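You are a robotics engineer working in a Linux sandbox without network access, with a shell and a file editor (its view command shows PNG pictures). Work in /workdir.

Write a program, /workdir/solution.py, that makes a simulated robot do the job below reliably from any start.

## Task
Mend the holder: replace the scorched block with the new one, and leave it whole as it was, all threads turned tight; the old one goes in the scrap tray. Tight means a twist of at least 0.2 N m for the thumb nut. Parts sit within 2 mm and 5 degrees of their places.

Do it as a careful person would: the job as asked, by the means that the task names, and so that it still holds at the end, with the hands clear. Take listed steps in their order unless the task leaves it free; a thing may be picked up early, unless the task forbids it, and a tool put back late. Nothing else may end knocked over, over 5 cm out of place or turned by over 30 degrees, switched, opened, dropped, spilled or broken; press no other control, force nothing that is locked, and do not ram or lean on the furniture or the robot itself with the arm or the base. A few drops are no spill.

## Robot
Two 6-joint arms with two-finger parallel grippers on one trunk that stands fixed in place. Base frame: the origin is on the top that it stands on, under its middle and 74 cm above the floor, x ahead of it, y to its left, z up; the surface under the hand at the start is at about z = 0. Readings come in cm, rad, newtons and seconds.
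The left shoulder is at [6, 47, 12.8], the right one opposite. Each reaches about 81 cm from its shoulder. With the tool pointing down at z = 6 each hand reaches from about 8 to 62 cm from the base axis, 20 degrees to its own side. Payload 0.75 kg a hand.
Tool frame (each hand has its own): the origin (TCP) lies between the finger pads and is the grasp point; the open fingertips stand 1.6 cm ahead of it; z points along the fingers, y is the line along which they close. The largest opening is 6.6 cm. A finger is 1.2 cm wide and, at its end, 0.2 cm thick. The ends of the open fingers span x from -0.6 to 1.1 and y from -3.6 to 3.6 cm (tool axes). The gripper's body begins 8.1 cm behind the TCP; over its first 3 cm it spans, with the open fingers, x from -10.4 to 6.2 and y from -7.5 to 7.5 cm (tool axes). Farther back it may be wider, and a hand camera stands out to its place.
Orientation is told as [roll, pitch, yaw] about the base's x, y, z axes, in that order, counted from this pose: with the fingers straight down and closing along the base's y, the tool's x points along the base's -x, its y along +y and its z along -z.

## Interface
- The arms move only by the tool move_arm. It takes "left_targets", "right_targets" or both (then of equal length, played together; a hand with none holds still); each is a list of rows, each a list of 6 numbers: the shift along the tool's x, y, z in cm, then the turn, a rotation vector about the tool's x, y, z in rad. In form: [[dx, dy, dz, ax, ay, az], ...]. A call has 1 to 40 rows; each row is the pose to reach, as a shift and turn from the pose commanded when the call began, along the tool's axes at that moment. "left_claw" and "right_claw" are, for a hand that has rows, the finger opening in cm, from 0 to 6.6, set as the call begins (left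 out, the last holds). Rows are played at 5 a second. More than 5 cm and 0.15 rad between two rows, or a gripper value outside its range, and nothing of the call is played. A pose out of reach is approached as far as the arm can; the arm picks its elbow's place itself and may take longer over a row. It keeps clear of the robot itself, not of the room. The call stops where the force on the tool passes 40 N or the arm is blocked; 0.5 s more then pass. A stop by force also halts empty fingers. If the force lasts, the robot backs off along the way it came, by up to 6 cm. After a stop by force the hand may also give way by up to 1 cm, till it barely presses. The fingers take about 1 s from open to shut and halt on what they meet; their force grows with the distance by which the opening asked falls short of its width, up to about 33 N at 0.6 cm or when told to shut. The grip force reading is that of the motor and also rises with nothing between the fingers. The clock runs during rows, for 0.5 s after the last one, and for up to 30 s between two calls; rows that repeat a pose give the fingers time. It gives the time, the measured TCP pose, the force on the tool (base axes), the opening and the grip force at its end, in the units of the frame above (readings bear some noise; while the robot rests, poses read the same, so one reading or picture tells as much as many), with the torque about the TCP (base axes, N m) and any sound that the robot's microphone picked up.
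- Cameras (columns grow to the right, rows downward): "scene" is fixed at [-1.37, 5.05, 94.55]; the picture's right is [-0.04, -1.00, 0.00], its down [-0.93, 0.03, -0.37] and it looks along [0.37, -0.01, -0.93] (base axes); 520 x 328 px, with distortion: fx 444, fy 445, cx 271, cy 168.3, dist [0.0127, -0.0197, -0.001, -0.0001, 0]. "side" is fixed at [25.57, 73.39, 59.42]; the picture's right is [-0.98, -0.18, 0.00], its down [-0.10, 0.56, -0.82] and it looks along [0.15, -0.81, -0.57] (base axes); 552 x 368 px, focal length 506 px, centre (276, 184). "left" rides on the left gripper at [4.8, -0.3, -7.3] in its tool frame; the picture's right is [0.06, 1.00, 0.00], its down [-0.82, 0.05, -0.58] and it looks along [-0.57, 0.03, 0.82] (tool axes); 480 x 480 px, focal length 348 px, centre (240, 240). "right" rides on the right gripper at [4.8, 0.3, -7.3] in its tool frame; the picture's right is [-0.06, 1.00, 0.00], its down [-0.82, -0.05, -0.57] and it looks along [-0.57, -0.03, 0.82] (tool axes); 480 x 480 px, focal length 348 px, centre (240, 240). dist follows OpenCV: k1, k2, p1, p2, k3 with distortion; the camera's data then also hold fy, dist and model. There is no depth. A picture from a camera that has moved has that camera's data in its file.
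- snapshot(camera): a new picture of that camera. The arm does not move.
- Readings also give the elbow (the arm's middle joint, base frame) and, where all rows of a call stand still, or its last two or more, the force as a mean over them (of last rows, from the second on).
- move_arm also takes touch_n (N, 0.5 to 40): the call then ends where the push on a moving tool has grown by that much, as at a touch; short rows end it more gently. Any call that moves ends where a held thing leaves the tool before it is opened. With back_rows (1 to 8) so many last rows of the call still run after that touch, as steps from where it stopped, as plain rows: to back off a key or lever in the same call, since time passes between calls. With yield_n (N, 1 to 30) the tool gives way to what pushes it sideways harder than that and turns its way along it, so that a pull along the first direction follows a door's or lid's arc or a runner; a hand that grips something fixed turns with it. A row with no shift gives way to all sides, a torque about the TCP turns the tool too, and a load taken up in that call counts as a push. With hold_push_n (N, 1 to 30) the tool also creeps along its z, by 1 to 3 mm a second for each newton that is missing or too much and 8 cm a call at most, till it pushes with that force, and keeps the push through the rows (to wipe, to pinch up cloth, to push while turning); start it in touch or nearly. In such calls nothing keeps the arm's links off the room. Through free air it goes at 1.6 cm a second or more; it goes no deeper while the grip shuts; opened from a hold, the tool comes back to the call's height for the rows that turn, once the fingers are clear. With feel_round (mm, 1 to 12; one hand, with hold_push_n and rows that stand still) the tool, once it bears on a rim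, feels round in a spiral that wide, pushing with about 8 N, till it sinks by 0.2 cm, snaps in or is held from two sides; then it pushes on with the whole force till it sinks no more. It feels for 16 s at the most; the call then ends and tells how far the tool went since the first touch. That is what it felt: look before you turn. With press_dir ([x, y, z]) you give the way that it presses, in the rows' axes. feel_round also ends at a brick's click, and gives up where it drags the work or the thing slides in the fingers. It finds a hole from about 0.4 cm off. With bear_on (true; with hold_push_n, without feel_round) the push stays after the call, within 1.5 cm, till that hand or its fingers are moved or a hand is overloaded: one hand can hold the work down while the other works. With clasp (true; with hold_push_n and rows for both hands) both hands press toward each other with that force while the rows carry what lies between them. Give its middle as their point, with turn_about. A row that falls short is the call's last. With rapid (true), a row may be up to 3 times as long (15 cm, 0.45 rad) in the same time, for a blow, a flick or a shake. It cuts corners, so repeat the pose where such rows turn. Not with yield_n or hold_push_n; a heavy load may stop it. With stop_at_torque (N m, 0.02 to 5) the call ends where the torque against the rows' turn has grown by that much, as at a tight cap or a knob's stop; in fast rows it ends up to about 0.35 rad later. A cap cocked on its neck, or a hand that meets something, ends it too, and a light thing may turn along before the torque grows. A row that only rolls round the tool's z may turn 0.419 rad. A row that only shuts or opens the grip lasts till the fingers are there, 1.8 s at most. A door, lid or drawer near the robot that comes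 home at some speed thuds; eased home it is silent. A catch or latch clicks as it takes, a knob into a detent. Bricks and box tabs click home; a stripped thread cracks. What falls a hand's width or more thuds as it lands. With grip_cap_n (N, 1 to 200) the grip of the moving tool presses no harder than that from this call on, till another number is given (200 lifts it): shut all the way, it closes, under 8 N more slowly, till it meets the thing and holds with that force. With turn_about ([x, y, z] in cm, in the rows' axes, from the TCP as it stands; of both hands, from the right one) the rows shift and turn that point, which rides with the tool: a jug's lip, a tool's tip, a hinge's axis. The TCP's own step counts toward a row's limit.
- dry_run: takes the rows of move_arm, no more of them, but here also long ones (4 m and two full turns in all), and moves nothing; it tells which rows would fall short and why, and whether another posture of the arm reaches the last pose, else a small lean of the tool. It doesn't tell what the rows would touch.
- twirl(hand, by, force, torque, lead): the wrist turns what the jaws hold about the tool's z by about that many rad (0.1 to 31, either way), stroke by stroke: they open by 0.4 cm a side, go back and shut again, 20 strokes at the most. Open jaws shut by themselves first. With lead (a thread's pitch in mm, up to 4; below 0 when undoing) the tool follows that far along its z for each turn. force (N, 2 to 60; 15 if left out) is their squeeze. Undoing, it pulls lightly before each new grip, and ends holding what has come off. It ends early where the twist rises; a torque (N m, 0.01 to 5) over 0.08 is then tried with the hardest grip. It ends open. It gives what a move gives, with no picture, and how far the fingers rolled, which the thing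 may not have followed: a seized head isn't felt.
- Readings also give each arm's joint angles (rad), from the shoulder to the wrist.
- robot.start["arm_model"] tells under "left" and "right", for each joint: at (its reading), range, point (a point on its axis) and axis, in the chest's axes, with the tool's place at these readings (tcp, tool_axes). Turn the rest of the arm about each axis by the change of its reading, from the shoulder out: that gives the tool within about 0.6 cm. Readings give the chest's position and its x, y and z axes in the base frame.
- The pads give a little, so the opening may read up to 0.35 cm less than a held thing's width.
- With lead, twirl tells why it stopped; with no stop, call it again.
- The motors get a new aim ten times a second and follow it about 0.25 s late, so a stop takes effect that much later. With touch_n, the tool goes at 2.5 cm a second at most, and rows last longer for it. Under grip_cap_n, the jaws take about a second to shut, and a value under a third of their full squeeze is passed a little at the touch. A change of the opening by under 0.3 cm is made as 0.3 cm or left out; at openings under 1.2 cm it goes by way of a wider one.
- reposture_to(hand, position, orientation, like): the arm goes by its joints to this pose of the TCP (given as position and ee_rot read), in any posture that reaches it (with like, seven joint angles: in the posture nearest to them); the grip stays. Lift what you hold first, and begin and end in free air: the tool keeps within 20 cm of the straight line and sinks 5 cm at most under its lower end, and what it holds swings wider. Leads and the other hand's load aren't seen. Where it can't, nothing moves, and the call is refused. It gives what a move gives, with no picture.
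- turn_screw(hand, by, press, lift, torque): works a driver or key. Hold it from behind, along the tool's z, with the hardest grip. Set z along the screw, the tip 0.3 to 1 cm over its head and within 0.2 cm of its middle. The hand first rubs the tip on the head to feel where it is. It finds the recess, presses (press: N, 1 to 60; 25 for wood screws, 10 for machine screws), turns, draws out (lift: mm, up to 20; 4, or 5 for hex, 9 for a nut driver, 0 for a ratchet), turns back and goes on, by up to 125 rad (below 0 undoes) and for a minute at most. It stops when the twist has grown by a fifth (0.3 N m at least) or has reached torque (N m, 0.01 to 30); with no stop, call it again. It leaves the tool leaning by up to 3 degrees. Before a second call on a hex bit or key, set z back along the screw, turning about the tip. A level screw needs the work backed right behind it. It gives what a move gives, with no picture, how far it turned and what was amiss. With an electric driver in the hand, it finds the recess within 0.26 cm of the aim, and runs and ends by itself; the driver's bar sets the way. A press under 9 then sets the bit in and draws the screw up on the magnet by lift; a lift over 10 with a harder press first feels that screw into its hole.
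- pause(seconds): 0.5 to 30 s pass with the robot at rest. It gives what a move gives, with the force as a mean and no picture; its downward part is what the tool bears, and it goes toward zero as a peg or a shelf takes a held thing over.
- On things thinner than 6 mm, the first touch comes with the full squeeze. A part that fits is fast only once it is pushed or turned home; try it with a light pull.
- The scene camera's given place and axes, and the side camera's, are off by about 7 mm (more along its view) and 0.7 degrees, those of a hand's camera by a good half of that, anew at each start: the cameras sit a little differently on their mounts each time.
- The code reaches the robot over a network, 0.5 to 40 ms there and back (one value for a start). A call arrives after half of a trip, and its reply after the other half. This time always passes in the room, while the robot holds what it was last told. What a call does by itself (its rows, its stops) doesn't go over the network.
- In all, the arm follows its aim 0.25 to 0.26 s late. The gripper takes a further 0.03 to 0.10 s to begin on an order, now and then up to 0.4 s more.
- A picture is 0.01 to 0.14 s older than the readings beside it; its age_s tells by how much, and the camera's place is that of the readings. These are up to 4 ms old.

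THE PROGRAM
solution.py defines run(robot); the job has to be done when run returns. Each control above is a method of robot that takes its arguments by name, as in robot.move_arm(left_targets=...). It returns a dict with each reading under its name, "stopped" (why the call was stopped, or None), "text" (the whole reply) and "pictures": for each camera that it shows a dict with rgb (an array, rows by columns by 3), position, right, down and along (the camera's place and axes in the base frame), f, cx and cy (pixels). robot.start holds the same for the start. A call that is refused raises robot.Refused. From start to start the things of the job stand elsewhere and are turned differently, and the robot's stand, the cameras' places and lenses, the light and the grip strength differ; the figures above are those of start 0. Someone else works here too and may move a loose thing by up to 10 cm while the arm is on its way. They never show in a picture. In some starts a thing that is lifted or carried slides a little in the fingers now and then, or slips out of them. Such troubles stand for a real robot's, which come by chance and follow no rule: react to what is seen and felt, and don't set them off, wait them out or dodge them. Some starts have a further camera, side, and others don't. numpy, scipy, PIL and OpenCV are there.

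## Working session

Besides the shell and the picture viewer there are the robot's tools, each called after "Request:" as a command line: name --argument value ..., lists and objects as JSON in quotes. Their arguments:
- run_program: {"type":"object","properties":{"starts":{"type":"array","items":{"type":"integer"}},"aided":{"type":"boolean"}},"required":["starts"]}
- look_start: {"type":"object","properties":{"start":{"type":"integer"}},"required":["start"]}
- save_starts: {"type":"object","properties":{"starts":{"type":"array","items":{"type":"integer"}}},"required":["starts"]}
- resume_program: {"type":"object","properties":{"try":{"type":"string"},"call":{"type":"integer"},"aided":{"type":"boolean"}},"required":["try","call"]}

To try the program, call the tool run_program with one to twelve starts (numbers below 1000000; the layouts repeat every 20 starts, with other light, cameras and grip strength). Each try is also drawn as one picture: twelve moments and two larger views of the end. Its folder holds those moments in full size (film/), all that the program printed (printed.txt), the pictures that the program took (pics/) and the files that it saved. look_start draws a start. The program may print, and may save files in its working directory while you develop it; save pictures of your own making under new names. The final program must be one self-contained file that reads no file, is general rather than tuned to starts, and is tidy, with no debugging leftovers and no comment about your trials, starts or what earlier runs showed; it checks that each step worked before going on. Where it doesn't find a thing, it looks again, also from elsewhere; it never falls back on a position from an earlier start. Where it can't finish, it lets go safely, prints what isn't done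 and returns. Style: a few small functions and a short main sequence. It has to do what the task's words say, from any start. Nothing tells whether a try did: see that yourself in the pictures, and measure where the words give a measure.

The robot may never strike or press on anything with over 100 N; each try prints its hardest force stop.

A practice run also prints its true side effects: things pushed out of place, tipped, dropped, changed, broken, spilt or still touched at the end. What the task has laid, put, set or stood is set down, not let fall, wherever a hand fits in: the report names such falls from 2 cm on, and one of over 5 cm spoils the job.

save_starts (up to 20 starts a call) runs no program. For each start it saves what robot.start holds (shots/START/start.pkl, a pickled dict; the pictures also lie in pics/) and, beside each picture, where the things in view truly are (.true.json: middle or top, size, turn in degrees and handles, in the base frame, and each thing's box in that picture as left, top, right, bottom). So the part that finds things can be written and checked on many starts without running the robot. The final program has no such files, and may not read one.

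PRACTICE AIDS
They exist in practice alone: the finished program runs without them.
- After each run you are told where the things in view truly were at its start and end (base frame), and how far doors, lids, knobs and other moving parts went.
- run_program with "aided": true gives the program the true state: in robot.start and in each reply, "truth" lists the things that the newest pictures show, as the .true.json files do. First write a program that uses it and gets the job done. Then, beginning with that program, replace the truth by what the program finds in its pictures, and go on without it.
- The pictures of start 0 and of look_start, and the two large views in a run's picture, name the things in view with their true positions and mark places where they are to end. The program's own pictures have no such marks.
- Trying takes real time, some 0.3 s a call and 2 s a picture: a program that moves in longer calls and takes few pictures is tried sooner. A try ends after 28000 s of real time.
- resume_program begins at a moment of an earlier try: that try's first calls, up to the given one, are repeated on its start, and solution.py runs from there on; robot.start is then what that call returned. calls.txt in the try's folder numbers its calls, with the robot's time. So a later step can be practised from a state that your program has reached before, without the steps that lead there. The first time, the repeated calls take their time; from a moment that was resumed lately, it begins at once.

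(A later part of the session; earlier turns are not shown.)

```bash
cd /workdir && cat src/30_vision.py src/35_map.py
```

```text
# ---------------------------------------------------------------- fitting shapes to hand pictures

def camera_pose(picture):
    T = pose(picture["position"])
    T[:3, :3] = Rotation.from_matrix(np.c_[picture["right"], picture["down"], picture["along"]]).as_matrix()
    return T


def colours(rgb, seen=True):
    """Masks of the colours that matter, judged against the table's, which is the median of all that is greyish."""
    logs = np.log(rgb.astype(np.float32) + 8)
    table = seen & (np.ptp(rgb, axis=2) < 0.25 * rgb.max(2)) & (rgb.max(2) > 50)
    red, green, blue = np.moveaxis(logs - np.median(logs[table], 0), -1, 0)
    light, tint = (red + green + blue) / 3, (red - green) + 1j * (green - blue)
    hue = np.where(np.abs(tint) > 0.25, np.angle(tint, deg=True), np.nan)
    return {"table": (light > -0.6) & (light < 0.22) & (np.abs(tint) < 0.12), "white": (light > 0.22) & np.isnan(hue),
            "red": np.abs(hue) < 20, "brown": np.abs(hue - 39) < 18, "brass": np.abs(hue - 80) < 22,
            "blue": np.abs(hue + 120) < 30, "black": light < -1.1}


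class View:
    """One hand picture. Poses passed to it are in the camera's frame."""

    def __init__(self, picture):
        self.rgb, self.focal = picture["rgb"], picture["f"]
        self.centre = np.array([picture["cx"], picture["cy"]]) - 0.5
        lab = cv2.cvtColor(self.rgb.astype(np.float32) / 255, cv2.COLOR_RGB2Lab)
        self.lab = cv2.GaussianBlur(lab * np.float32([2.2, 1.5, 1.5]), (0, 0), 0.7)
        self.masks, self.free = colours(self.rgb), np.zeros(self.rgb.shape[:2], np.uint8)
        self.free[4:-4, 4:-4] = 1

    def pixels(self, points):
        return points[..., :2] / np.maximum(points[..., 2:], 0.5) * self.focal + self.centre

    def cover(self, outline, margin=5):
        """Leave out the part of the picture within this outline."""
        outline = [np.int32(np.round(outline))]
        cv2.fillPoly(self.free, outline, 0)
        cv2.polylines(self.free, outline, True, 0, 2 * margin)

    def cover_fingers(self, tool, width):
        for chain in Fingers(width).chains:
            p = self.pixels(carried(tool, chain))
            outer, inner = p[1] + 6 * (p[0] - p[1]), p[3] + 4 * (p[4] - p[3])
            self.cover(np.vstack([outer, p[1:4], inner, (outer[0], inner[1])]))

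    def silhouette(self, shape, T):
        return cv2.convexHull(np.int32(np.round(self.pixels(carried(T, shape.hull)))))[:, 0]

    def share(self, mask, shape, T):
        """How much of the shape's silhouette lies in this mask."""
        inside = cv2.fillConvexPoly(np.zeros_like(self.free), self.silhouette(shape, T), 1) & self.free
        return mask[inside > 0].sum() / max(inside.sum(), 1)

    def outline(self, shape, T):
        """The shape's visible edge points, their pixels and the edges' normals in the picture."""
        points, tangents = shape.edges(inv(T)[:3, 3])
        pixels = self.pixels(carried(T, points))
        run = self.pixels(carried(T, points + 0.02 * tangents)) - pixels
        return points, pixels, np.c_[run[:, 1], -run[:, 0]] / (norm(run)[:, None] + 1e-9)

    def is_free(self, pixels):
        column, row = np.clip(np.int32(np.round(pixels)), 0, np.array(self.free.shape[::-1]) - 1).T
        return self.free[row, column] > 0

    def nearest_edges(self, pixels, normals, reach):
        """How far along each normal the strongest edge lies, and a weight for it."""
        steps = np.arange(-reach - 1.5, reach + 1.6, 0.5)
        along = normals[:, None, None, ::-1] * (1, -1) * np.array([-2.0, 0.0, 2.0])[:, None]
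        grid = pixels[:, None, None] + normals[:, None, None] * steps[:, None, None] + along
        colours = cv2.remap(self.lab, grid.reshape(len(pixels), -1, 2).astype(np.float32), None, cv2.INTER_LINEAR,
                            borderMode=cv2.BORDER_REPLICATE).reshape(len(pixels), len(steps), 3, 3).mean(2)
        slope, steps = norm(colours[:, 4:] - colours[:, :-4]), steps[2:-2]
        peaks = (slope[:, 1:-1] >= slope[:, :-2]) & (slope[:, 1:-1] >= slope[:, 2:])
        best = np.argmax(peaks * (np.sqrt(slope) * np.exp(-0.5 * (steps / reach) ** 2))[:, 1:-1], 1) + 1
        before, peak, after = (slope[np.arange(len(best)), best + k] for k in (-1, 0, 1))
        bend = np.minimum(before - 2 * peak + after, -1e-6)
        offsets = steps[best] + np.clip(0.25 * (before - after) / bend, -0.5, 0.5)
        usable = peaks.any(1) & (peak > 5) & self.is_free(pixels + normals * offsets[:, None])
        return offsets, usable * np.minimum(peak / 20, 1)

    def fit(self, shape, guess, doubt, reaches=(8, 6, 4, 3, 2, 2), start=None):
        """Refine a pose whose covariance, in the shape's own axes, is doubt.

        Gives the pose, the information that the picture holds on it, and the share of edges that match.
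        """
        T, prior = guess if start is None else start, inv(doubt)
        for reach in reaches:
            points, pixels, normals = self.outline(shape, T)
            free = self.is_free(pixels)
            if free.sum() < 15:
                return guess, np.zeros((6, 6)), 0.0
            points, pixels, normals = points[free], pixels[free], normals[free]
            offsets, weights = self.nearest_edges(pixels, normals, reach)
            q = carried(T, points)
            pull = np.c_[normals, -(normals * q[:, :2]).sum(1) / q[:, 2]] * self.focal / q[:, 2:] @ T[:3, :3]
            J, step, drift = np.c_[pull, np.cross(points, pull)], np.zeros(6), twist(inv(guess) @ T)
            for _ in range(5):
                misses = offsets - J @ step
                trust = weights / (1 + (4 * misses / reach) ** 2) / (1 + reach / 2) ** 2
                information = J.T @ (J * trust[:, None])
                step = np.linalg.solve(information + prior, J.T @ (trust * offsets) - prior @ drift)
            T = T @ pose(step[:3], step[3:])
        return T, information, np.mean((weights > 0) & (np.abs(misses) < 1))

    def search(self, shape, guesses, reach):
        """Slide each guess over the picture by up to reach pixels; gives (slid, guess) pairs, the best match first."""
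        smooth = cv2.GaussianBlur(self.lab, (0, 0), 1.6)
        gx, gy = cv2.Sobel(smooth, -1, 1, 0) / 8, cv2.Sobel(smooth, -1, 0, 1) / 8
        across = [norm(gx * np.cos(a) + gy * np.sin(a)) for a in np.arange(8) * np.pi / 8]
        maps = [np.pad(np.clip(across[k] - across[k - 4], 0, 5) * self.free, 2 * reach) for k in range(8)]
        size, found = 2 * reach + 1, []
        for T in guesses:
            _, pixels, normals = self.outline(shape, T)
            slants = np.int32(np.round(np.arctan2(normals[:, 1], normals[:, 0]) * 8 / np.pi)) % 8
            score = np.zeros((size, size), np.float32)
            for (x, y), k in zip(np.int32(np.round(pixels)) + reach, slants):
                if 0 <= min(x, y) and max(x, y) + size <= len(maps[k]):
                    score += maps[k][y:y + size, x:x + size]
            shift = np.array(cv2.minMaxLoc(score)[3]) - reach
            middle = np.median(pixels, 0) - self.centre
            swing = Rotation.align_vectors([np.r_[middle + shift, self.focal]], [np.r_[middle, self.focal]])[0]
            found.append((score.max() / np.sqrt(len(pixels)), pose(turn=swing.as_rotvec()) @ T, T))
        return [f[1:] for f in sorted(found, key=lambda f: -f[0])]

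    def find(self, shape, guess, doubt, reach):
        """Like fit, for a pose that may be far off: the best fit from several likely poses."""
        steps = np.random.default_rng(0).multivariate_normal(np.zeros(6), doubt, 50)
        starts = [T for T, _ in self.search(shape, [guess @ pose(step[:3], step[3:]) for step in steps], reach)[:5]]
        fits = [self.fit(shape, guess, doubt, (16, 12, 8, 6, 4, 3, 2, 2), start) for start in [guess] + starts]
        return max(fits, key=lambda fit: fit[2] * np.trace(fit[1]) ** 0.1)


def doubt(*sigmas):
    """A covariance from three sigmas in cm and three in degrees."""
    return np.diag(np.r_[sigmas[:3], np.radians(sigmas[3:])] ** 2)


def root(information):
    values, axes = np.linalg.eigh(information)
    return np.sqrt(np.maximum(values, 0))[:, None] * axes.T


# ---------------------------------------------------------------- the table from above

CELL, LEAFLET_WIDTH = 0.25, 42
GRID = np.dstack(np.meshgrid(np.arange(0, 66, CELL), np.arange(-60, 60, CELL), indexing="ij"))


def cells(points):
    index = np.int32(np.round((points[..., :2] - GRID[0, 0]) / CELL))
    return tuple(np.moveaxis(np.clip(index, 0, np.array(GRID.shape[:2]) - 1), -1, 0))


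def morph(image, operation, radius):
    size = 2 * round(radius / CELL) + 1
    return cv2.morphologyEx(np.float32(image), operation, cv2.getStructuringElement(cv2.MORPH_ELLIPSE, (size, size)))


def depth_in(mask):
    return cv2.distanceTransform(np.uint8(mask), cv2.DIST_L2, 5) * CELL


def blobs(mask):
    return cv2.findContours(np.uint8(mask), cv2.RETR_EXTERNAL, cv2.CHAIN_APPROX_SIMPLE)[0]


def filled(mask, least_area=0):
    large = [blob for blob in blobs(mask) if cv2.contourArea(blob) * CELL ** 2 >= least_area]
    return cv2.drawContours(np.zeros(mask.shape, np.uint8), large, -1, 1, -1) > 0


def relief(solids, T):
    """The height map of these boxes at this pose."""
    heights = np.zeros(GRID.shape[:2], np.float32)
    for solid in sorted(solids, key=lambda s: s[4]):
        corners = carried(T, np.vstack([rim(solid, z, 0.4)[0] for z in solid[3:5]]))
        cv2.fillConvexPoly(heights, cv2.convexHull(np.c_[cells(corners)[::-1]]), corners[:, 2].max())
    return heights


class Plan:
    """Any camera's picture, redrawn as a map of the table's colours."""
    LEVEL = 2.0

    def __init__(self, picture, camera, holder=None):
        self.eye = camera[:3, 3]
        points = carried(inv(camera), np.dstack([GRID, np.full(GRID.shape[:2], self.LEVEL)]))
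        focal, size = picture["f"], np.array(picture["rgb"].shape[1::-1])
        lens = np.array([[focal, 0, picture["cx"]], [0, picture.get("fy", focal), picture["cy"]], [0, 0, 1]])
        pixels = cv2.projectPoints(points.reshape(-1, 3), np.zeros(3), np.zeros(3), lens, picture.get("dist"))[0]
        pixels = np.float32(pixels).reshape(GRID.shape) - 0.5
        self.seen = (points[..., 2] > 0.6 * norm(points)) & ((pixels > 1) & (pixels < size - 2)).all(2)
        self.rgb = cv2.remap(picture["rgb"], pixels, None, cv2.INTER_LINEAR)
        self.masks = {name: mask & self.seen for name, mask in colours(self.rgb, self.seen).items()}
        self.holder = np.zeros_like(self.seen)
        if holder is not None:
            self.holder = morph(relief(BASE.solids, holder), cv2.MORPH_DILATE, 0.5) > 0
        self.furniture = self.find_furniture()
        self.masks["white"] &= ~self.find_metal()

    def find_metal(self):
        """The holder's bare base, which is as bright as the new block but more bluish."""
        bright, warmth = self.holder & self.masks["white"], np.log((self.rgb[..., 0] + 8.0) / (self.rgb[..., 2] + 8.0))
        return bright & (warmth < np.median(warmth[bright]) + 0.04) if bright.any() else bright

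    def find_furniture(self):
        """Where large things stand that are neither the holder nor the tray."""
        things = np.any([mask for name, mask in self.masks.items() if name not in ("table", "black")], 0) & ~self.holder
        loose = morph(things & ~filled(things, 100) | self.masks["red"], cv2.MORPH_DILATE, 1) > 0
        clutter = self.seen & ~self.masks["table"] & ~self.holder & ~loose
        return filled(morph(filled(morph(clutter, cv2.MORPH_CLOSE, 1)), cv2.MORPH_OPEN, 2.5), 220)

    def furniture_heights(self):
        """Furniture is as high as a bin, but for the white leaflet, which leans back from its front edge."""
        white = morph(self.masks["white"] & (depth_in(~self.furniture) < 1.2), cv2.MORPH_CLOSE, 1)
        sheet = max(blobs(white), key=cv2.contourArea, default=None)
        if sheet is None or cv2.contourArea(cv2.convexHull(sheet)) * CELL ** 2 < 100:
            return np.minimum(2 * depth_in(self.furniture), 27)
        hull = cv2.approxPolyDP(cv2.convexHull(sheet), 1 / CELL, True)
        corners = hull[:, 0, ::-1] * CELL + GRID[0, 0]
        a, b = max(zip(corners, np.roll(corners, -1, 0)), key=lambda ends: ends[1][1] - ends[0][1])
        along, half, inset = (b - a) / norm(b - a), max(norm(b - a), LEAFLET_WIDTH) / 2, depth_in(self.seen)
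        middle = b - along * half if inset[cells(a)] < inset[cells(b)] else a + along * half
        leaflet = np.clip(1.45 * (GRID - middle) @ (along[1], -along[0]), 0, 27)
        leaflet[np.abs((GRID - middle) @ along) > half + 1] = 0
        bins = self.furniture & (depth_in(cv2.fillConvexPoly(np.ones_like(white), hull, 0)) > 2.5)
        return np.maximum(leaflet, 10.5 * bins)

    def candidates(self, colour, size):
        """Poses of the patches that have this colour and about this size, the best first."""
        mask = self.masks[colour] & (depth_in(~self.furniture) > 0.6)
        found = []
        for blob in blobs(morph(morph(mask, cv2.MORPH_CLOSE, 0.5), cv2.MORPH_OPEN, 0.5)):
            corners = cv2.boxPoints(cv2.minAreaRect(blob))[:, ::-1] * CELL + GRID[0, 0]
            short, long = sorted(np.diff(corners[:3], axis=0), key=norm)
            misfit = np.abs(np.log((norm(np.array([short, long])) + CELL) / size[:2])).max()
            ray = np.r_[corners.mean(0), self.LEVEL] - self.eye
            place = self.eye + ray * (0.7 * size[2] - self.eye[2]) / ray[2]
            if misfit < 0.6:
                found.append((misfit, pose((*place[:2], 0), (0, 0, np.arctan2(-long[0], long[1])))))
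        return [T for _, T in sorted(found, key=lambda f: f[0])]

    def find_holder(self):
        """The holder's pose, from a blue plate with a brass nut at each end."""
        nuts = [T[:3, 3] for T in self.candidates("brass", (2.6, 2.6, 7.2))]
        for nest in self.candidates("blue", (4.4, 14, 6)):
            for a, b in itertools.permutations(nuts, 2):
                if b[1] > a[1] and abs(norm(b - a) - np.ptp(STUDS)) < 1 and norm((a + b) / 2 - nest[:3, 3]) < 2:
                    return pose((a + b) / 2, (0, 0, np.arctan2(a[0] - b[0], b[1] - a[1])))
        return None
```

```bash
cd /workdir && cat src/40_arm.py src/50_bench.py
```

```text
# ---------------------------------------------------------------- one arm

class Arm:
    """Moves one arm by its true tool pose, which differs from the reading by the calibrated errors."""
    JOINTS = [0, 1, 3, 4, 5, 6]
    # Expected size of the errors: camera mount (shift, turn), joint zeros, shift of the whole arm.
    SIGMAS = np.r_[[0.5] * 3, np.radians([0.4, 0.4, 0.4, 3, 0.6, 0.7, 3, 3, 3]), 2.0, 2.0, 0.4]
    FRICTION = np.array([3.6, 9.7, 5.8, 0.3, 0.3, 3.6]) / 1000  # rad by which a joint trails its command
    STIFFNESS = np.array([200, 340, 205, 55, 55, 12])  # N m per rad
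    SLACK = doubt(0.025, 0.025, 0.025, 0.12, 0.12, 0.12)

    def __init__(self, robot, side):
        self.robot, self.side, self.reply = robot, side, robot.start
        self.outward = 1 if side == "left" else -1
        model = robot.start["arm_model"][side]
        self.zero, self.limits, self.axes, self.pivots = (
            np.array(model[key])[self.JOINTS] for key in ("at", "range", "axis", "point"))
        self.pivots = self.pivots + robot.start["chest position"]
        self.zero_pose = pose(np.add(model["tcp"], robot.start["chest position"]))
        self.zero_pose[:3, :3] = Rotation.from_matrix(np.transpose(model["tool_axes"])).as_matrix()
        self.command = self.reading()
        self.given_mount = inv(self.reading()) @ camera_pose(robot.start["pictures"][side])
        self.part, self.grip = None, None
        self.forget()

    def forget(self):
        self.errors, self.covariance, self.sightings = np.zeros(15), np.diag(self.SIGMAS ** 2), []

    def get(self, name):
        return np.array(self.reply[f"{self.side}_{name}"])

    def joints(self):
        return self.get("joint angles")[self.JOINTS]

    def reading(self):
        return pose(self.get("position"), Rotation.from_euler("xyz", self.get("ee_rot")).as_rotvec()) @ DOWN

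    def forward(self, joints):
        """The tool pose at these joint angles, and its Jacobian."""
        T, axes, pivots = np.eye(4), [], []
        for axis, pivot, angle in zip(self.axes, self.pivots, joints - self.zero):
            axes.append(T[:3, :3] @ axis)
            pivots.append(carried(T, pivot))
            turn = pose(turn=axis * angle)
            turn[:3, 3] = pivot - turn[:3, :3] @ pivot
            T = T @ turn
        T = T @ self.zero_pose
        return T, np.c_[np.cross(axes, T[:3, 3] - pivots), axes].T

    def inverse(self, target):
        """Joint angles for a tool pose, or None if it lies too near the arm's limits."""
        joints = self.zero.copy()
        for _ in range(25):
            T, J = self.forward(joints)
            miss = gap(target, T)
            if np.abs(miss).max() < 1e-3:
                joints[5] = (joints[5] + np.pi) % (2 * np.pi) - np.pi
                room = np.minimum(joints - self.limits[:, 0], self.limits[:, 1] - joints)
                return joints if (room > (0.1, 0.1, 0.3, 1.5, 0.1, 0.15)).all() and joints[4] > 0.25 else None
            step = np.linalg.lstsq(J, miss, rcond=1e-4)[0]
            joints += step * np.r_[[min(1, 0.5 / np.abs(step[:5]).max())] * 5, 1]
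        return None

    def offset(self, joints, errors):
        """The nudge from the read tool pose to the true one."""
        T, J = self.forward(joints)
        sag = np.eye(6)[2] * (0.021 + 0.00093 * (J[2, 2] - J[2, 4]))
        return gap(self.forward(joints + errors[6:12] + sag)[0], T) + np.r_[errors[12:], 0, 0, 0]

    def tool(self):
        return nudged(self.reading(), self.offset(self.joints(), self.errors))

    def mount(self, errors=None):
        errors = self.errors if errors is None else errors
        return nudged(self.given_mount, errors[:6])

    # -- seeing

    def picture(self):
        return self.robot.snapshot(camera=self.side)["pictures"][self.side]

    def look(self, fingers=True):
        """A picture with the fingers masked, and the camera's true pose."""
        view = View(self.picture())
        if fingers:
            view.cover_fingers(inv(self.mount()), self.get("width"))
        return view, self.tool() @ self.mount()

    def learn(self, view, shape, predict, least_match):
        """Fit a shape whose pose in the camera is predict(errors), and update the errors from it."""
        guess, steps = predict(self.errors), np.diag(self.SIGMAS) * 0.01
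        J = np.transpose([twist(inv(guess) @ predict(self.errors + step)) / step.max() for step in steps])
        seen, information, match = view.find(shape, guess, 2 * (J @ self.covariance @ J.T + self.SLACK), 90)
        if match < least_match:
            return False
        information = inv(inv(information + np.eye(6) * 1e-3) + self.SLACK)
        self.sightings.append((predict, inv(seen), root(information)))

        def misses(scaled):
            return np.concatenate([scaled] + [weight @ twist(back @ expected(scaled * self.SIGMAS))
                                              for expected, back, weight in self.sightings])
        best = least_squares(misses, self.errors / self.SIGMAS, loss="soft_l1", f_scale=2, max_nfev=8)
        self.errors = best.x * self.SIGMAS
        self.covariance = inv(best.jac.T @ best.jac) * np.outer(self.SIGMAS, self.SIGMAS)
        return True

    def learn_mount(self):
        view, _ = self.look(fingers=False)
        return self.learn(view, Fingers(self.get("width")), lambda errors: inv(self.mount(errors)), 0.85)

    def learn_from(self, shape, place):
        reading, joints = self.reading(), self.joints()
        return self.learn(self.look()[0], shape, lambda errors: inv(
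            nudged(reading, self.offset(joints, errors)) @ self.mount(errors)) @ place, 0.65)

    # -- moving

    def play(self, rows, claw=None, **options):
        """Play rows of move_arm and keep track of the commanded pose; gives the reason of a stop."""
        rows = np.array(rows, float)
        if claw is not None:
            options[f"{self.side}_claw"] = float(claw)
        self.reply = self.robot.move_arm(**{f"{self.side}_targets": rows.tolist()}, **options)
        stopped, last = self.reply["stopped"], rows[-1]
        if not stopped:
            self.command = self.command @ pose(last[:3], last[3:])
        elif "row's line" in stopped and norm(last[:3]) > 0.05 and norm(last[3:]) < 0.05:
            share = (inv(self.command) @ self.reading())[:3, 3] @ last[:3] / (last[:3] @ last[:3])
            self.command = self.command @ pose(last[:3] * share, last[3:] * np.clip(share, 0, 1))
        else:
            self.command = self.reading()
        lag = gap(self.command, self.reading())
        if norm(lag[:3]) > 4 or norm(lag[3:]) > 0.2:
            self.command, stopped = self.reading(), stopped or "the arm fell short"
        return stopped

    def send(self, command, pace, **options):
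        """Move the commanded pose in a straight line, by pace cm a row."""
        way = twist(inv(self.command) @ command)
        count = int(np.clip(np.ceil(max(norm(way[:3]) / pace, norm(way[3:]) / 0.13)), 1, 40))
        return self.play(np.outer(np.arange(1, count + 1) / count, way), **options)

    def roll(self, angle, sink=0.0, pace=0.4, **options):
        """Turn about the tool's z; positive turns are clockwise seen from above."""
        count = int(np.clip(np.ceil(abs(angle) / pace), 1, 40))
        return self.play(np.outer(np.arange(1, count + 1) / count, (0, 0, sink, 0, 0, angle)), **options)

    def bear(self, target, force):
        """Press straight down with this force, over the target. Just lowering the command would push outward too."""
        J = self.forward(self.joints())[1]
        give = J @ (-J[2] * force / 100 / self.STIFFNESS)
        return self.send(nudged(self.reading(), give + gap(target, self.tool()) * (1, 1, 0, 1, 1, 1)), pace=0.4)

    def stir(self, radius=0.55):
        """Swing the command round in circles and back to where it was, to shake a pressed part into its hole."""
        phases = np.arange(1, 25) * np.pi / 4
        swell = np.minimum(1, 1.5 * np.sin(phases / 6))
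        rows = np.outer(np.cos(phases), (radius, 0, 0, 0, 0, 0)) + np.outer(np.sin(phases), (0, radius, 0, 0, 0, 0))
        rows[:, 5] = 0.025 * np.sin(1.6 * phases)
        return self.play(rows * swell[:, None])

    def jaws(self, width):
        return self.play([np.zeros(6)], min(width, 6.6), grip_cap_n=34)

    def wrist(self, joints=None):
        """How far the wrist is rolled, in the sense of roll()."""
        return (self.joints() if joints is None else joints)[5] * np.sign(self.axes[5] @ self.zero_pose[:3, 2])

    def uncorrected(self, target):
        """The reading at which the tool is at this true pose."""
        joints = self.inverse(target)
        return nudged(target, -self.offset(self.joints() if joints is None else joints, self.errors))

    def reaches(self, target, rise=5):
        """Whether the arm reaches this pose and the one so far above it, with the hand clear of the camera's post."""
        if norm(carried(target, np.outer((0, -10, -20), (0, 0, 1)))[:, :2]).min() < 9:
            return False
        return all(self.inverse(self.uncorrected(raised(target, dz))) is not None for dz in (0, rise))

    def go(self, target, **options):
        """Go straight to a true tool pose, ending up to 1 cm above it; a pose that is too far is drawn in."""
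        before, inward = self.joints(), (self.pivots[1] - target[:3, 3]) * (1, 1, 0)
        nearer = (pose(inward / norm(inward) * pull) @ target for pull in range(5))
        target = next((T for T in nearer if self.reaches(T, 0)), target)
        stopped = self.send(raised(self.uncorrected(target), 0.3), 1.2 if self.part else 3.0, **options)
        if not stopped:
            self.anchor(before)
        return stopped

    def bend_elbow(self):
        """A stretched arm no longer follows straight moves, so bring it back by its joints."""
        if self.joints()[2] < 0.15:
            joints = self.joints() + (0, -0.35, 0.6, 0, -0.25, 0)
            T = self.forward(joints)[0] @ DOWN
            self.reply = self.robot.reposture_to(
                hand=self.side, position=T[:3, 3].tolist(), like=np.insert(joints, 2, 0).tolist(),
                orientation=Rotation.from_matrix(T[:3, :3]).as_euler("xyz").tolist())
            self.command = self.reading()

    def glide(self, target, pace=1.0, free=True, **options):
        """Move a short, straight way to a true pose, leading each joint by its friction."""
        here, miss, before = self.reading(), gap(target, self.tool()), self.joints()
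        J = self.forward(before)[1]
        need = np.linalg.solve(J, miss)
        lead = J @ (self.FRICTION * np.sign(need) * (np.abs(need) > 0.0008))
        count = int(np.clip(np.ceil(max(norm(miss[:3]) / pace, norm(miss[3:]) / 0.1)), 1, 38))
        shares = np.minimum(np.arange(1, count + 2) / count, 1)
        stopped = self.play([twist(inv(self.command) @ nudged(here, lead + miss * s)) for s in shares], **options)
        if free and not stopped:
            if norm(self.get("wrist_force") / (14, 14, 8)) > 1:
                return "the hand bears on something"
            self.anchor(before)
        return stopped

    def anchor(self, before):
        """After a move through free air, the command is ahead of the reading by friction alone."""
        J, moved = self.forward(self.joints())[1], self.joints() - before
        lag = np.clip(np.linalg.solve(J, gap(self.command, self.reading())), -self.FRICTION, self.FRICTION)
        lag = np.where(np.abs(moved) > 0.0025, self.FRICTION * np.sign(moved), lag)
        self.command = nudged(self.reading(), J @ lag)

    def settle(self, target, within=(0.1, 0.1, 0.12), tries=8):
        """Glide until the tool is within so much of the target, along its own axes."""
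        for _ in range(tries):
            miss = twist(inv(target) @ self.tool())
            if norm(np.r_[miss[:3] / within, miss[3:] / 0.015]) < 1.1:
                break
            stopped = self.glide(target, touch_n=12)
            if stopped:
                return stopped
        return None


# ---------------------------------------------------------------- the bench and what is on it

def hand_points(opening, thickness=1.0):
    """Points on the open fingers and on the underside of the gripper and its camera, in the tool frame."""
    fingers = [(x, side * (opening / 2 + y), 1.66 - up) for up in (0, 0.6, 1.2, 2, 3, 4.5, 6, 8) for side in (1, -1)
               for x in np.linspace(-0.16 - 0.37 * up, 0.83 + 0.2 * up, 3) for y in (0, (0.17 + 0.43 * up) * thickness)]
    body = [(x, y, -8.1) for x in np.linspace(-10.4, 6.2, 9) for y in np.linspace(-7.5, 7.5, 9)]
    return np.array(fingers + body + [(7.5, y, -7) for y in (-2, 0, 2)])


def levelled(T, z=None):
    return pose((*T[:2, 3], T[2, 3] if z is None else z), (0, 0, heading(T)))


def upright(T):
    return T[2, 2] > 0.98


def spins(count):
    return [spin(2 * np.pi * k / count) for k in range(count)]


def apart(A, B):
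    return norm((A - B)[:2, 3])


def aligned(T, turns, like):
    """Of the equivalent turns of T, the one that heads most nearly like that pose."""
    return max((T @ turn for turn in turns), key=lambda U: U[:3, 0] @ like[:3, 0])


class Part:
    """A loose thing, which looks the same at each of its turns about z.

    seat is its pose on the holder, depth how far it sinks into that, and rise how far above it a nut now is.
    """

    def __init__(self, name, shape, colour, turns, seat=(0, 0, 0), depth=0.0, grip_height=0.0, grip_turns=0):
        self.name, self.shape, self.colour, self.turns = name, shape, colour, spins(turns)
        self.seat, self.depth, self.seated = pose(seat), depth, False
        self.place, self.last, self.level, self.rise, self.refuted = None, pose(), 0.0, 0.0, []
        self.grips = [pose((0, 0, grip_height)) @ turn @ DOWN for turn in spins(grip_turns)]

    def lose(self):
        self.last, self.place = self.place, None

    def refute(self):
        self.refuted.append(self.place)
        self.lose()

    def width(self, grip):
        """The part's size between the fingers of a tool at this pose in its frame."""
        return np.ptp(rim(self.shape.solids[-1], 0)[0] @ grip[:3, 1])

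    def leaning_grips(self):
        """Grips from all round, for a part that is toppled or hard to get at."""
        grips = [pose(self.shape.middle) @ turn @ pitch(angle) @ pose((-0.3, 0, -short))
                 for turn in spins(4) for angle in np.radians(np.arange(7.5, 360, 15)) for short in (1.0, 1.6)]
        return [g for g in grips if not self.shape.holds(carried(g, hand_points(self.width(g) + 0.4))).any()]

    def resting(self, T, level):
        """The pose like T at which the part rests at this level."""
        return levelled(T, level) if upright(T) else raised(T, level - carried(T, self.shape.hull)[:, 2].min())

    def laid(self, spots, tilt):
        """Poses at which the part lies low on the table at these spots, tipped to either side by this angle."""
        poses = [self.resting(spot @ pitch(angle) @ turn, 0)
< truncated lines 301-343 >
...aboo, self.setbacks = None, None, [], 0
        self.nuts = [Part("thumb nut", NUT, "brass", 8, (0, y, 3.8), STUD_TOP - 3.8, 2.0, 8) for y in STUDS]
        self.nest = Part("nest", NEST, "blue", 1, (0, 0, 2.4), STUD_TOP - 2.4, 3.4, 2)
        self.old = Part("scorched block", BLOCK, "brown", 2, (0, 0, 1.4), 1.0, 3.0, 4)
        self.new = Part("new block", BLOCK, "white", 2, (0, 0, 1.4), 1.0, 3.0, 4)
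        self.tray = Part("scrap tray", TRAY, "red", 2)
        self.parts = [*self.nuts, self.nest, self.old, self.new, self.tray]

    # -- what is where

    def holder_shape(self):
        """The holder with the parts that now show on it."""
        solids, marks = list(BASE.solids), list(BASE.marks)
        for part in self.parts:
            if part.seated and not (self.nest.seated and part.shape is BLOCK):
                solids += shifted(part.shape.solids, raised(part.seat, part.rise))
                marks += shifted(part.shape.marks, raised(part.seat, part.rise))
        return Shape(solids, marks, feet=False)

    def heights(self, without=None):
        """A height map of everything, the camera's post included."""
        post = np.where(norm(GRID) < 2.5, 40, 8 * (norm(GRID) < 4.5))
        base = relief(BASE.solids, self.holder)
        base[relief([POCKET], self.holder) > 0] = POCKET[3]
        layers = [self.plan.furniture_heights(), post, base]
        for part in self.parts:
            if part is not without and part.place is not None:
                layers.append(relief(part.shape.solids + PINS.solids * (part.shape is BLOCK), part.place))
                if part is self.tray:
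                    layers[-1][depth_in(layers[-1]) > 0.7] = TRAY_FLOOR
        return np.float32(np.max(layers, 0))

    def plans(self):
        """Maps of the table: the scene camera's and then, while more are asked for, the hand cameras'."""
        for arm in self.arms:
            self.rest(arm)
        picture = self.robot.snapshot(camera="scene")["pictures"]["scene"]
        self.plan = Plan(picture, camera_pose(picture), self.holder)
        yield self.plan
        for arm in self.arms:
            for x, y, yaw in (17, 40, 0), (16, 20, -0.4), (24, 6, 0), (32, 16, -1.5):
                arm.go(pose((x, y * arm.outward, 24), (0, 0, yaw * arm.outward)) @ DOWN)
                yield Plan(arm.picture(), arm.tool() @ arm.mount(), self.holder)
            self.rest(arm)

    def find_holder(self):
        for plan in self.plans():
            holder = plan.find_holder()
            if holder is not None:
                return holder
        raise Trouble("the holder with its nest and nuts is not in sight")

    def survey(self, *wanted):
        """Update the loose things' places, and keep looking until the wanted ones are found."""
        loose = [part for part in self.parts if not part.seated]
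        for plan in self.plans():
            found = {part: plan.candidates(part.colour, part.shape.size) for part in loose}
            for part in loose if plan is self.plan else ():
                if part.place is not None and all(apart(T, part.place) > 1.5 for T in found[part]):
                    part.lose()
            for part in loose:
                if part.place is None:
                    self.adopt(part, found[part])
            missing = [part.name for part in wanted if part.place is None]
            if not missing:
                return
        raise Trouble(f"the {missing[0]} is not in sight")

    def twins(self, part):
        """The places of the other parts that look like this one."""
        return [p.place for p in self.parts if p is not part and p.colour == part.colour and p.place is not None]

    def adopt(self, part, candidates):
        """Take the likeliest candidate in the work area that no other part claims."""
        def unlikeliness(T):
            refuted = sum(apart(T, other) < 2 for other in part.refuted)
            reached = any(arm.reaches(levelled(T, 4) @ DOWN) for arm in self.arms)
            return refuted + 3 * (not reached) + 0.5 * self.plan.holder[cells(T[:3, 3])]

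        free = [T for T in candidates if apart(T, self.holder) < 45
                and all(apart(T, other) > 2 + 0.4 * other[2, 3] for other in self.twins(part))]
        if free:
            part.place = aligned(min(free, key=unlikeliness), spins(2), part.last)
            part.level = float(self.heights(part)[cells(part.place[:3, 3])]) if part is not self.tray else 0.0
            part.place = levelled(part.place, part.level)

    def sight(self, arm, part, anew):
        """Find a lying part near its believed place in the hand camera; anew, it may lie any way, on anything."""
        (view, camera), heights = self.look(arm), self.heights(part)
        lies, levels = [part.place], {part.level}
        if anew:
            near = heights[norm(GRID - part.place[:2, 3]) < 3]
            lies, levels = part.lies(), levels | {level for level in np.unique(near) if (near == level).sum() > 25}
        fits = [part.match(view, camera, T, level) for T in lies for level in levels]
        _, match, place = max(fits, key=lambda fit: fit[0])
        if match < 0.5 or any(apart(place, other) < 1.5 for other in self.twins(part)):
            return False
        part.place = place if part.shape is NUT and not upright(place) else aligned(place, part.turns, part.place)
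        foot = carried(place, part.shape.hull)[:, 2].min()
        part.level = min(np.unique(heights), key=lambda level: abs(level - foot))
        return True

    def sight_holder(self, arm):
        """The holder's pose as this arm's camera has it from here."""
        view, camera = self.look(arm)
        shape, guess = self.holder_shape(), inv(camera) @ self.holder
        seen, _, match = view.fit(shape, guess, doubt(0.1, 0.1, 0.1, 0.3, 0.3, 0.3))
        if match < 0.55:
            seen, _, match = view.find(shape, guess, doubt(0.3, 0.3, 0.3, 1, 1, 1), 20)
        if match < 0.45:
            raise Trouble("the holder does not look as it should")
        return camera @ seen

    def sits(self, arm, part):
        """Whether the hand camera shows the part on its seat."""
        seat = self.sight_holder(arm) @ part.seat
        view, camera = arm.look()
        top = Shape(part.shape.solids, part.shape.marks, feet=False)
        seen, _, match = view.fit(top, inv(camera) @ seat, doubt(0.03, 0.03, 0.1, 0.5, 0.5, 1), reaches=(4, 3, 2, 2))
        return match > 0.5 and norm((camera @ seen - seat)[:3, 3]) < 0.25

    def look(self, arm):
        """A hand picture. A held part, which may have slid or tipped between the pads, is measured and masked."""
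        view, camera = arm.look()
        if arm.part:
            shape, tool, held = arm.part.shape, inv(arm.mount()), inv(arm.grip)
            guesses = [tool @ nudged(held, np.r_[0, 0, slide, 0, tilt, 0])
                       for slide in (0, 0.4, 0.8) for tilt in (-0.2, 0, 0.2)]
            edges, fits = len(view.outline(shape, tool @ held)[0]), []
            for guess in [tool @ held] + [T for T, _ in view.search(shape, guesses, 40)[:4]]:
                seen, _, match = view.fit(shape, guess, doubt(0.25, 0.25, 0.25, 1.5, 1.5, 1.5))
                moved, shown = gap(seen, tool @ held), len(view.outline(shape, seen)[0]) / edges
                fits.append((match * shown - 0.15 * norm(moved[:3]) - 0.7 * norm(moved[3:]), seen))
            worth, seen = max(fits, key=lambda fit: fit[0])
            if worth < 0.3:
                raise Trouble(f"the {arm.part.name} does not show in the fingers")
            arm.grip = inv(arm.mount() @ seen)
            view.cover(view.silhouette(shape, seen))
            say('held', round(worth, 2), inv(arm.grip)[:3, 3], np.degrees(inv(arm.grip)[:2, 2]).round(1))
        return view, camera

    # -- getting about

    def rest(self, arm):
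        """Lift the hand out of the way, in front of its own shoulder."""
        target = pose(arm.pivots[1] * (1, 1, 0) + (19, 0, 24)) @ DOWN
        if norm((arm.tool() - target)[:3, 3]) > 4:
            if self.holder is None:
                arm.go(raised(arm.tool(), max(0, 20 - arm.tool()[2, 3])))
                arm.go(target)
            else:
                self.travel(arm, target)

    def headroom(self, arm):
        """A function that tells how far the hand, with what it holds, must rise to clear everything at some poses."""
        heights, points = morph(self.heights(arm.part), cv2.MORPH_DILATE, 1.25), hand_points(arm.get("width"))
        heights = np.maximum(heights, morph(self.plan.furniture_heights(), cv2.MORPH_DILATE, 2.75))
        if arm.part:
            points = np.vstack([points, carried(inv(arm.grip), arm.part.shape.hull)])

        def lift(poses):
            swept = np.vstack([carried(T, points) for T in poses])
            return max(0.0, (heights[cells(swept)] + 1.2 - swept[:, 2]).max())
        return lift

    def travel(self, arm, target, **options):
        """Go to a pose over whatever lies between. Way points keep the hand, and above all a held part, low."""
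        for other in self.arms:
            if other is not arm and abs(target[1, 3]) < 40:
                self.rest(other)
        arm.bend_elbow()
        lift, start, joints = self.headroom(arm), arm.tool(), arm.inverse(target)
        wind = 0 if joints is None else arm.wrist(joints) - arm.wrist()
        rolls = [spin(angle) for angle in np.linspace(0, wind * (abs(wind) > 1), 16)]

        def rise(a, b):
            return lift([nudged(a, gap(b, a) * share) for share in np.linspace(0, 1, 30)])

        def leg(end):
            up = rise(arm.tool(), end)
            for T in [raised(arm.tool(), up), raised(end, up), end] if up > 0.3 else [end]:
                self.expect_free(arm, arm.go(T, **options))

        inward = (arm.pivots[1] + (19, 0, 0) - start[:3, 3]) * (1, 1, 0)
        vias = [pose(inward * share) @ start for share in np.linspace(0, 1, 9)]
        vias = [raised(T, lift([T @ roll for roll in rolls])) for T in vias]
        costs = [3 * k + T[2, 3] + max(rise(start, T), rise(T @ rolls[-1], target)) for k, T in enumerate(vias)]
        via = vias[np.argmin(costs)]
        if norm((via - start)[:3, 3]) > 0.3 and (abs(wind) > 1 or np.argmin(costs)):
            leg(via)
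        if abs(wind) > 1:
            self.expect_free(arm, arm.roll(wind))
        if arm.part:
            low, high = sorted([arm.tool(), target], key=lambda T: T[2, 3])
            across = gap(high, low) * (1, 1, 0, 1, 1, 1)
            level = [nudged(raised(low, 0.5), across * share) for share in np.linspace(0, 0.8, 17)]
            clear = list(itertools.takewhile(lambda T: lift([T]) < 0.3, level))[:-2]
            if clear and apart(clear[-1], low) > 5:
                leg(clear[-1])
        leg(target)

    def expect_free(self, arm, stopped):
        """Check after a move that nothing was in the way and that a held part is still held."""
        part = arm.part
        if part and (arm.get("width") < part.width(arm.grip) - 0.7 or "left the tool" in (stopped or "")):
            part.last, part.place, arm.part = arm.tool() @ inv(arm.grip), None, None
            raise Trouble(f"the {part.name} slipped out of the fingers")
        if stopped:
            raise Trouble("the hand met something on its way")

    def choose(self, part, goals, leaning):
        """The arm, grip and goal with most room for the hand; None if no arm reaches the part and a goal.

        After each setback, another heading of the hand is favoured.
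        """
        heights, place = self.heights(part), part.place if part.seated else part.resting(part.place, part.level)
        grown = [morph(heights, cv2.MORPH_DILATE, margin) + 0.1 for margin in (0, 0.25, 0.5, 0.75, 1, 1.5, 2)]

        def worth(arm, T, grip):
            if (T @ grip)[2, 2] > -0.75:
                return -np.inf
            full, thin = (carried(T @ grip, hand_points(part.width(grip) + 1, thickness)) for thickness in (1, 0.3))
            room = sum((layer[cells(full)] < full[:, 2]).all() for layer in grown)
            room = room or 0.2 * (grown[0][cells(thin)] < thin[:, 2]).all()
            return np.sqrt(room) if room and arm.reaches(T @ grip) else -np.inf

        options = []
        for arm, grip in itertools.product(self.arms, part.leaning_grips() if leaning else part.grips):
            first = worth(arm, place, grip)
            for goal in (list(goals) or [place]) if first > 0 else ():
                last = worth(arm, goal, grip)
                if last > 0:
                    rolls = [arm.wrist(arm.inverse(arm.uncorrected(T @ grip))) for T in (place, goal)]
                    winding = np.abs(np.diff([arm.wrist(), *rolls])).sum()
                    effort = 0.05 * winding + 0.02 * norm(goal[:3, 3] - arm.pivots[1])
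                    change = 0.1 * self.setbacks * np.cos(heading(place @ grip) - 2.4 * self.setbacks)
                    options.append((first + last - effort + change - 0.3 * (place @ grip)[2, 3], arm, grip, goal))
        return max(options, key=lambda o: o[0])[1:] if options else None

    def room(self, part):
        """For each place on the table, how far the nearest other thing is."""
        room = depth_in((self.heights(part) == 0) & self.plan.seen)
        for place in self.taboo:
            room = np.minimum(room, norm(GRID - place[:2, 3]) - 2)
        return room

    def free_spot(self, arm, users):
        """A clear place near by for the held part, within reach of this arm and of the users."""
        part, here = arm.part, arm.part.resting(arm.tool() @ inv(arm.grip), 0)
        spots = GRID[::4, ::4].reshape(-1, 2)
        clear = self.room(part)[cells(spots[:, None] + carried(here, part.shape.hull)[:, :2] - here[:2, 3])].min(1)
        cost = norm(spots - here[:2, 3]) - 6 * np.minimum(clear, 4.5) + 2 * np.maximum(0, 18 - norm(spots))
        for user in {arm, *users}:
            cost += 3 * np.maximum(0, norm(spots - user.pivots[1, :2]) - 53)
        for k in np.argsort(np.where(clear > 1.5, cost, np.inf))[:60]:
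            T = pose((*spots[k] - here[:2, 3], 0)) @ here
            if arm.reaches(T @ arm.grip) and all(any(u.reaches(T @ g) for g in part.grips) for u in users):
                return T
        raise Trouble(f"there is no free place for the {part.name}")

    def turning_spots(self, part):
        """Roomy places, with y toward a shoulder, so that the hand can lean to either side there."""
        off_centre = 0.5 * np.maximum(0, np.abs(GRID[..., 1]) - 28) + np.maximum(0, 18 - GRID[..., 0])
        room, spots = np.minimum(self.room(part), 16) - off_centre, []
        for arm, distance in itertools.product(self.arms, (30, 37, 44)):
            away = GRID - arm.pivots[1, :2]
            best = np.unravel_index(np.argmax(room - np.abs(norm(away) - distance)), room.shape)
            spots.append(pose((*GRID[best], 0), (0, 0, np.arctan2(*away[best][::-1]) + np.pi / 2)))
        return spots
```

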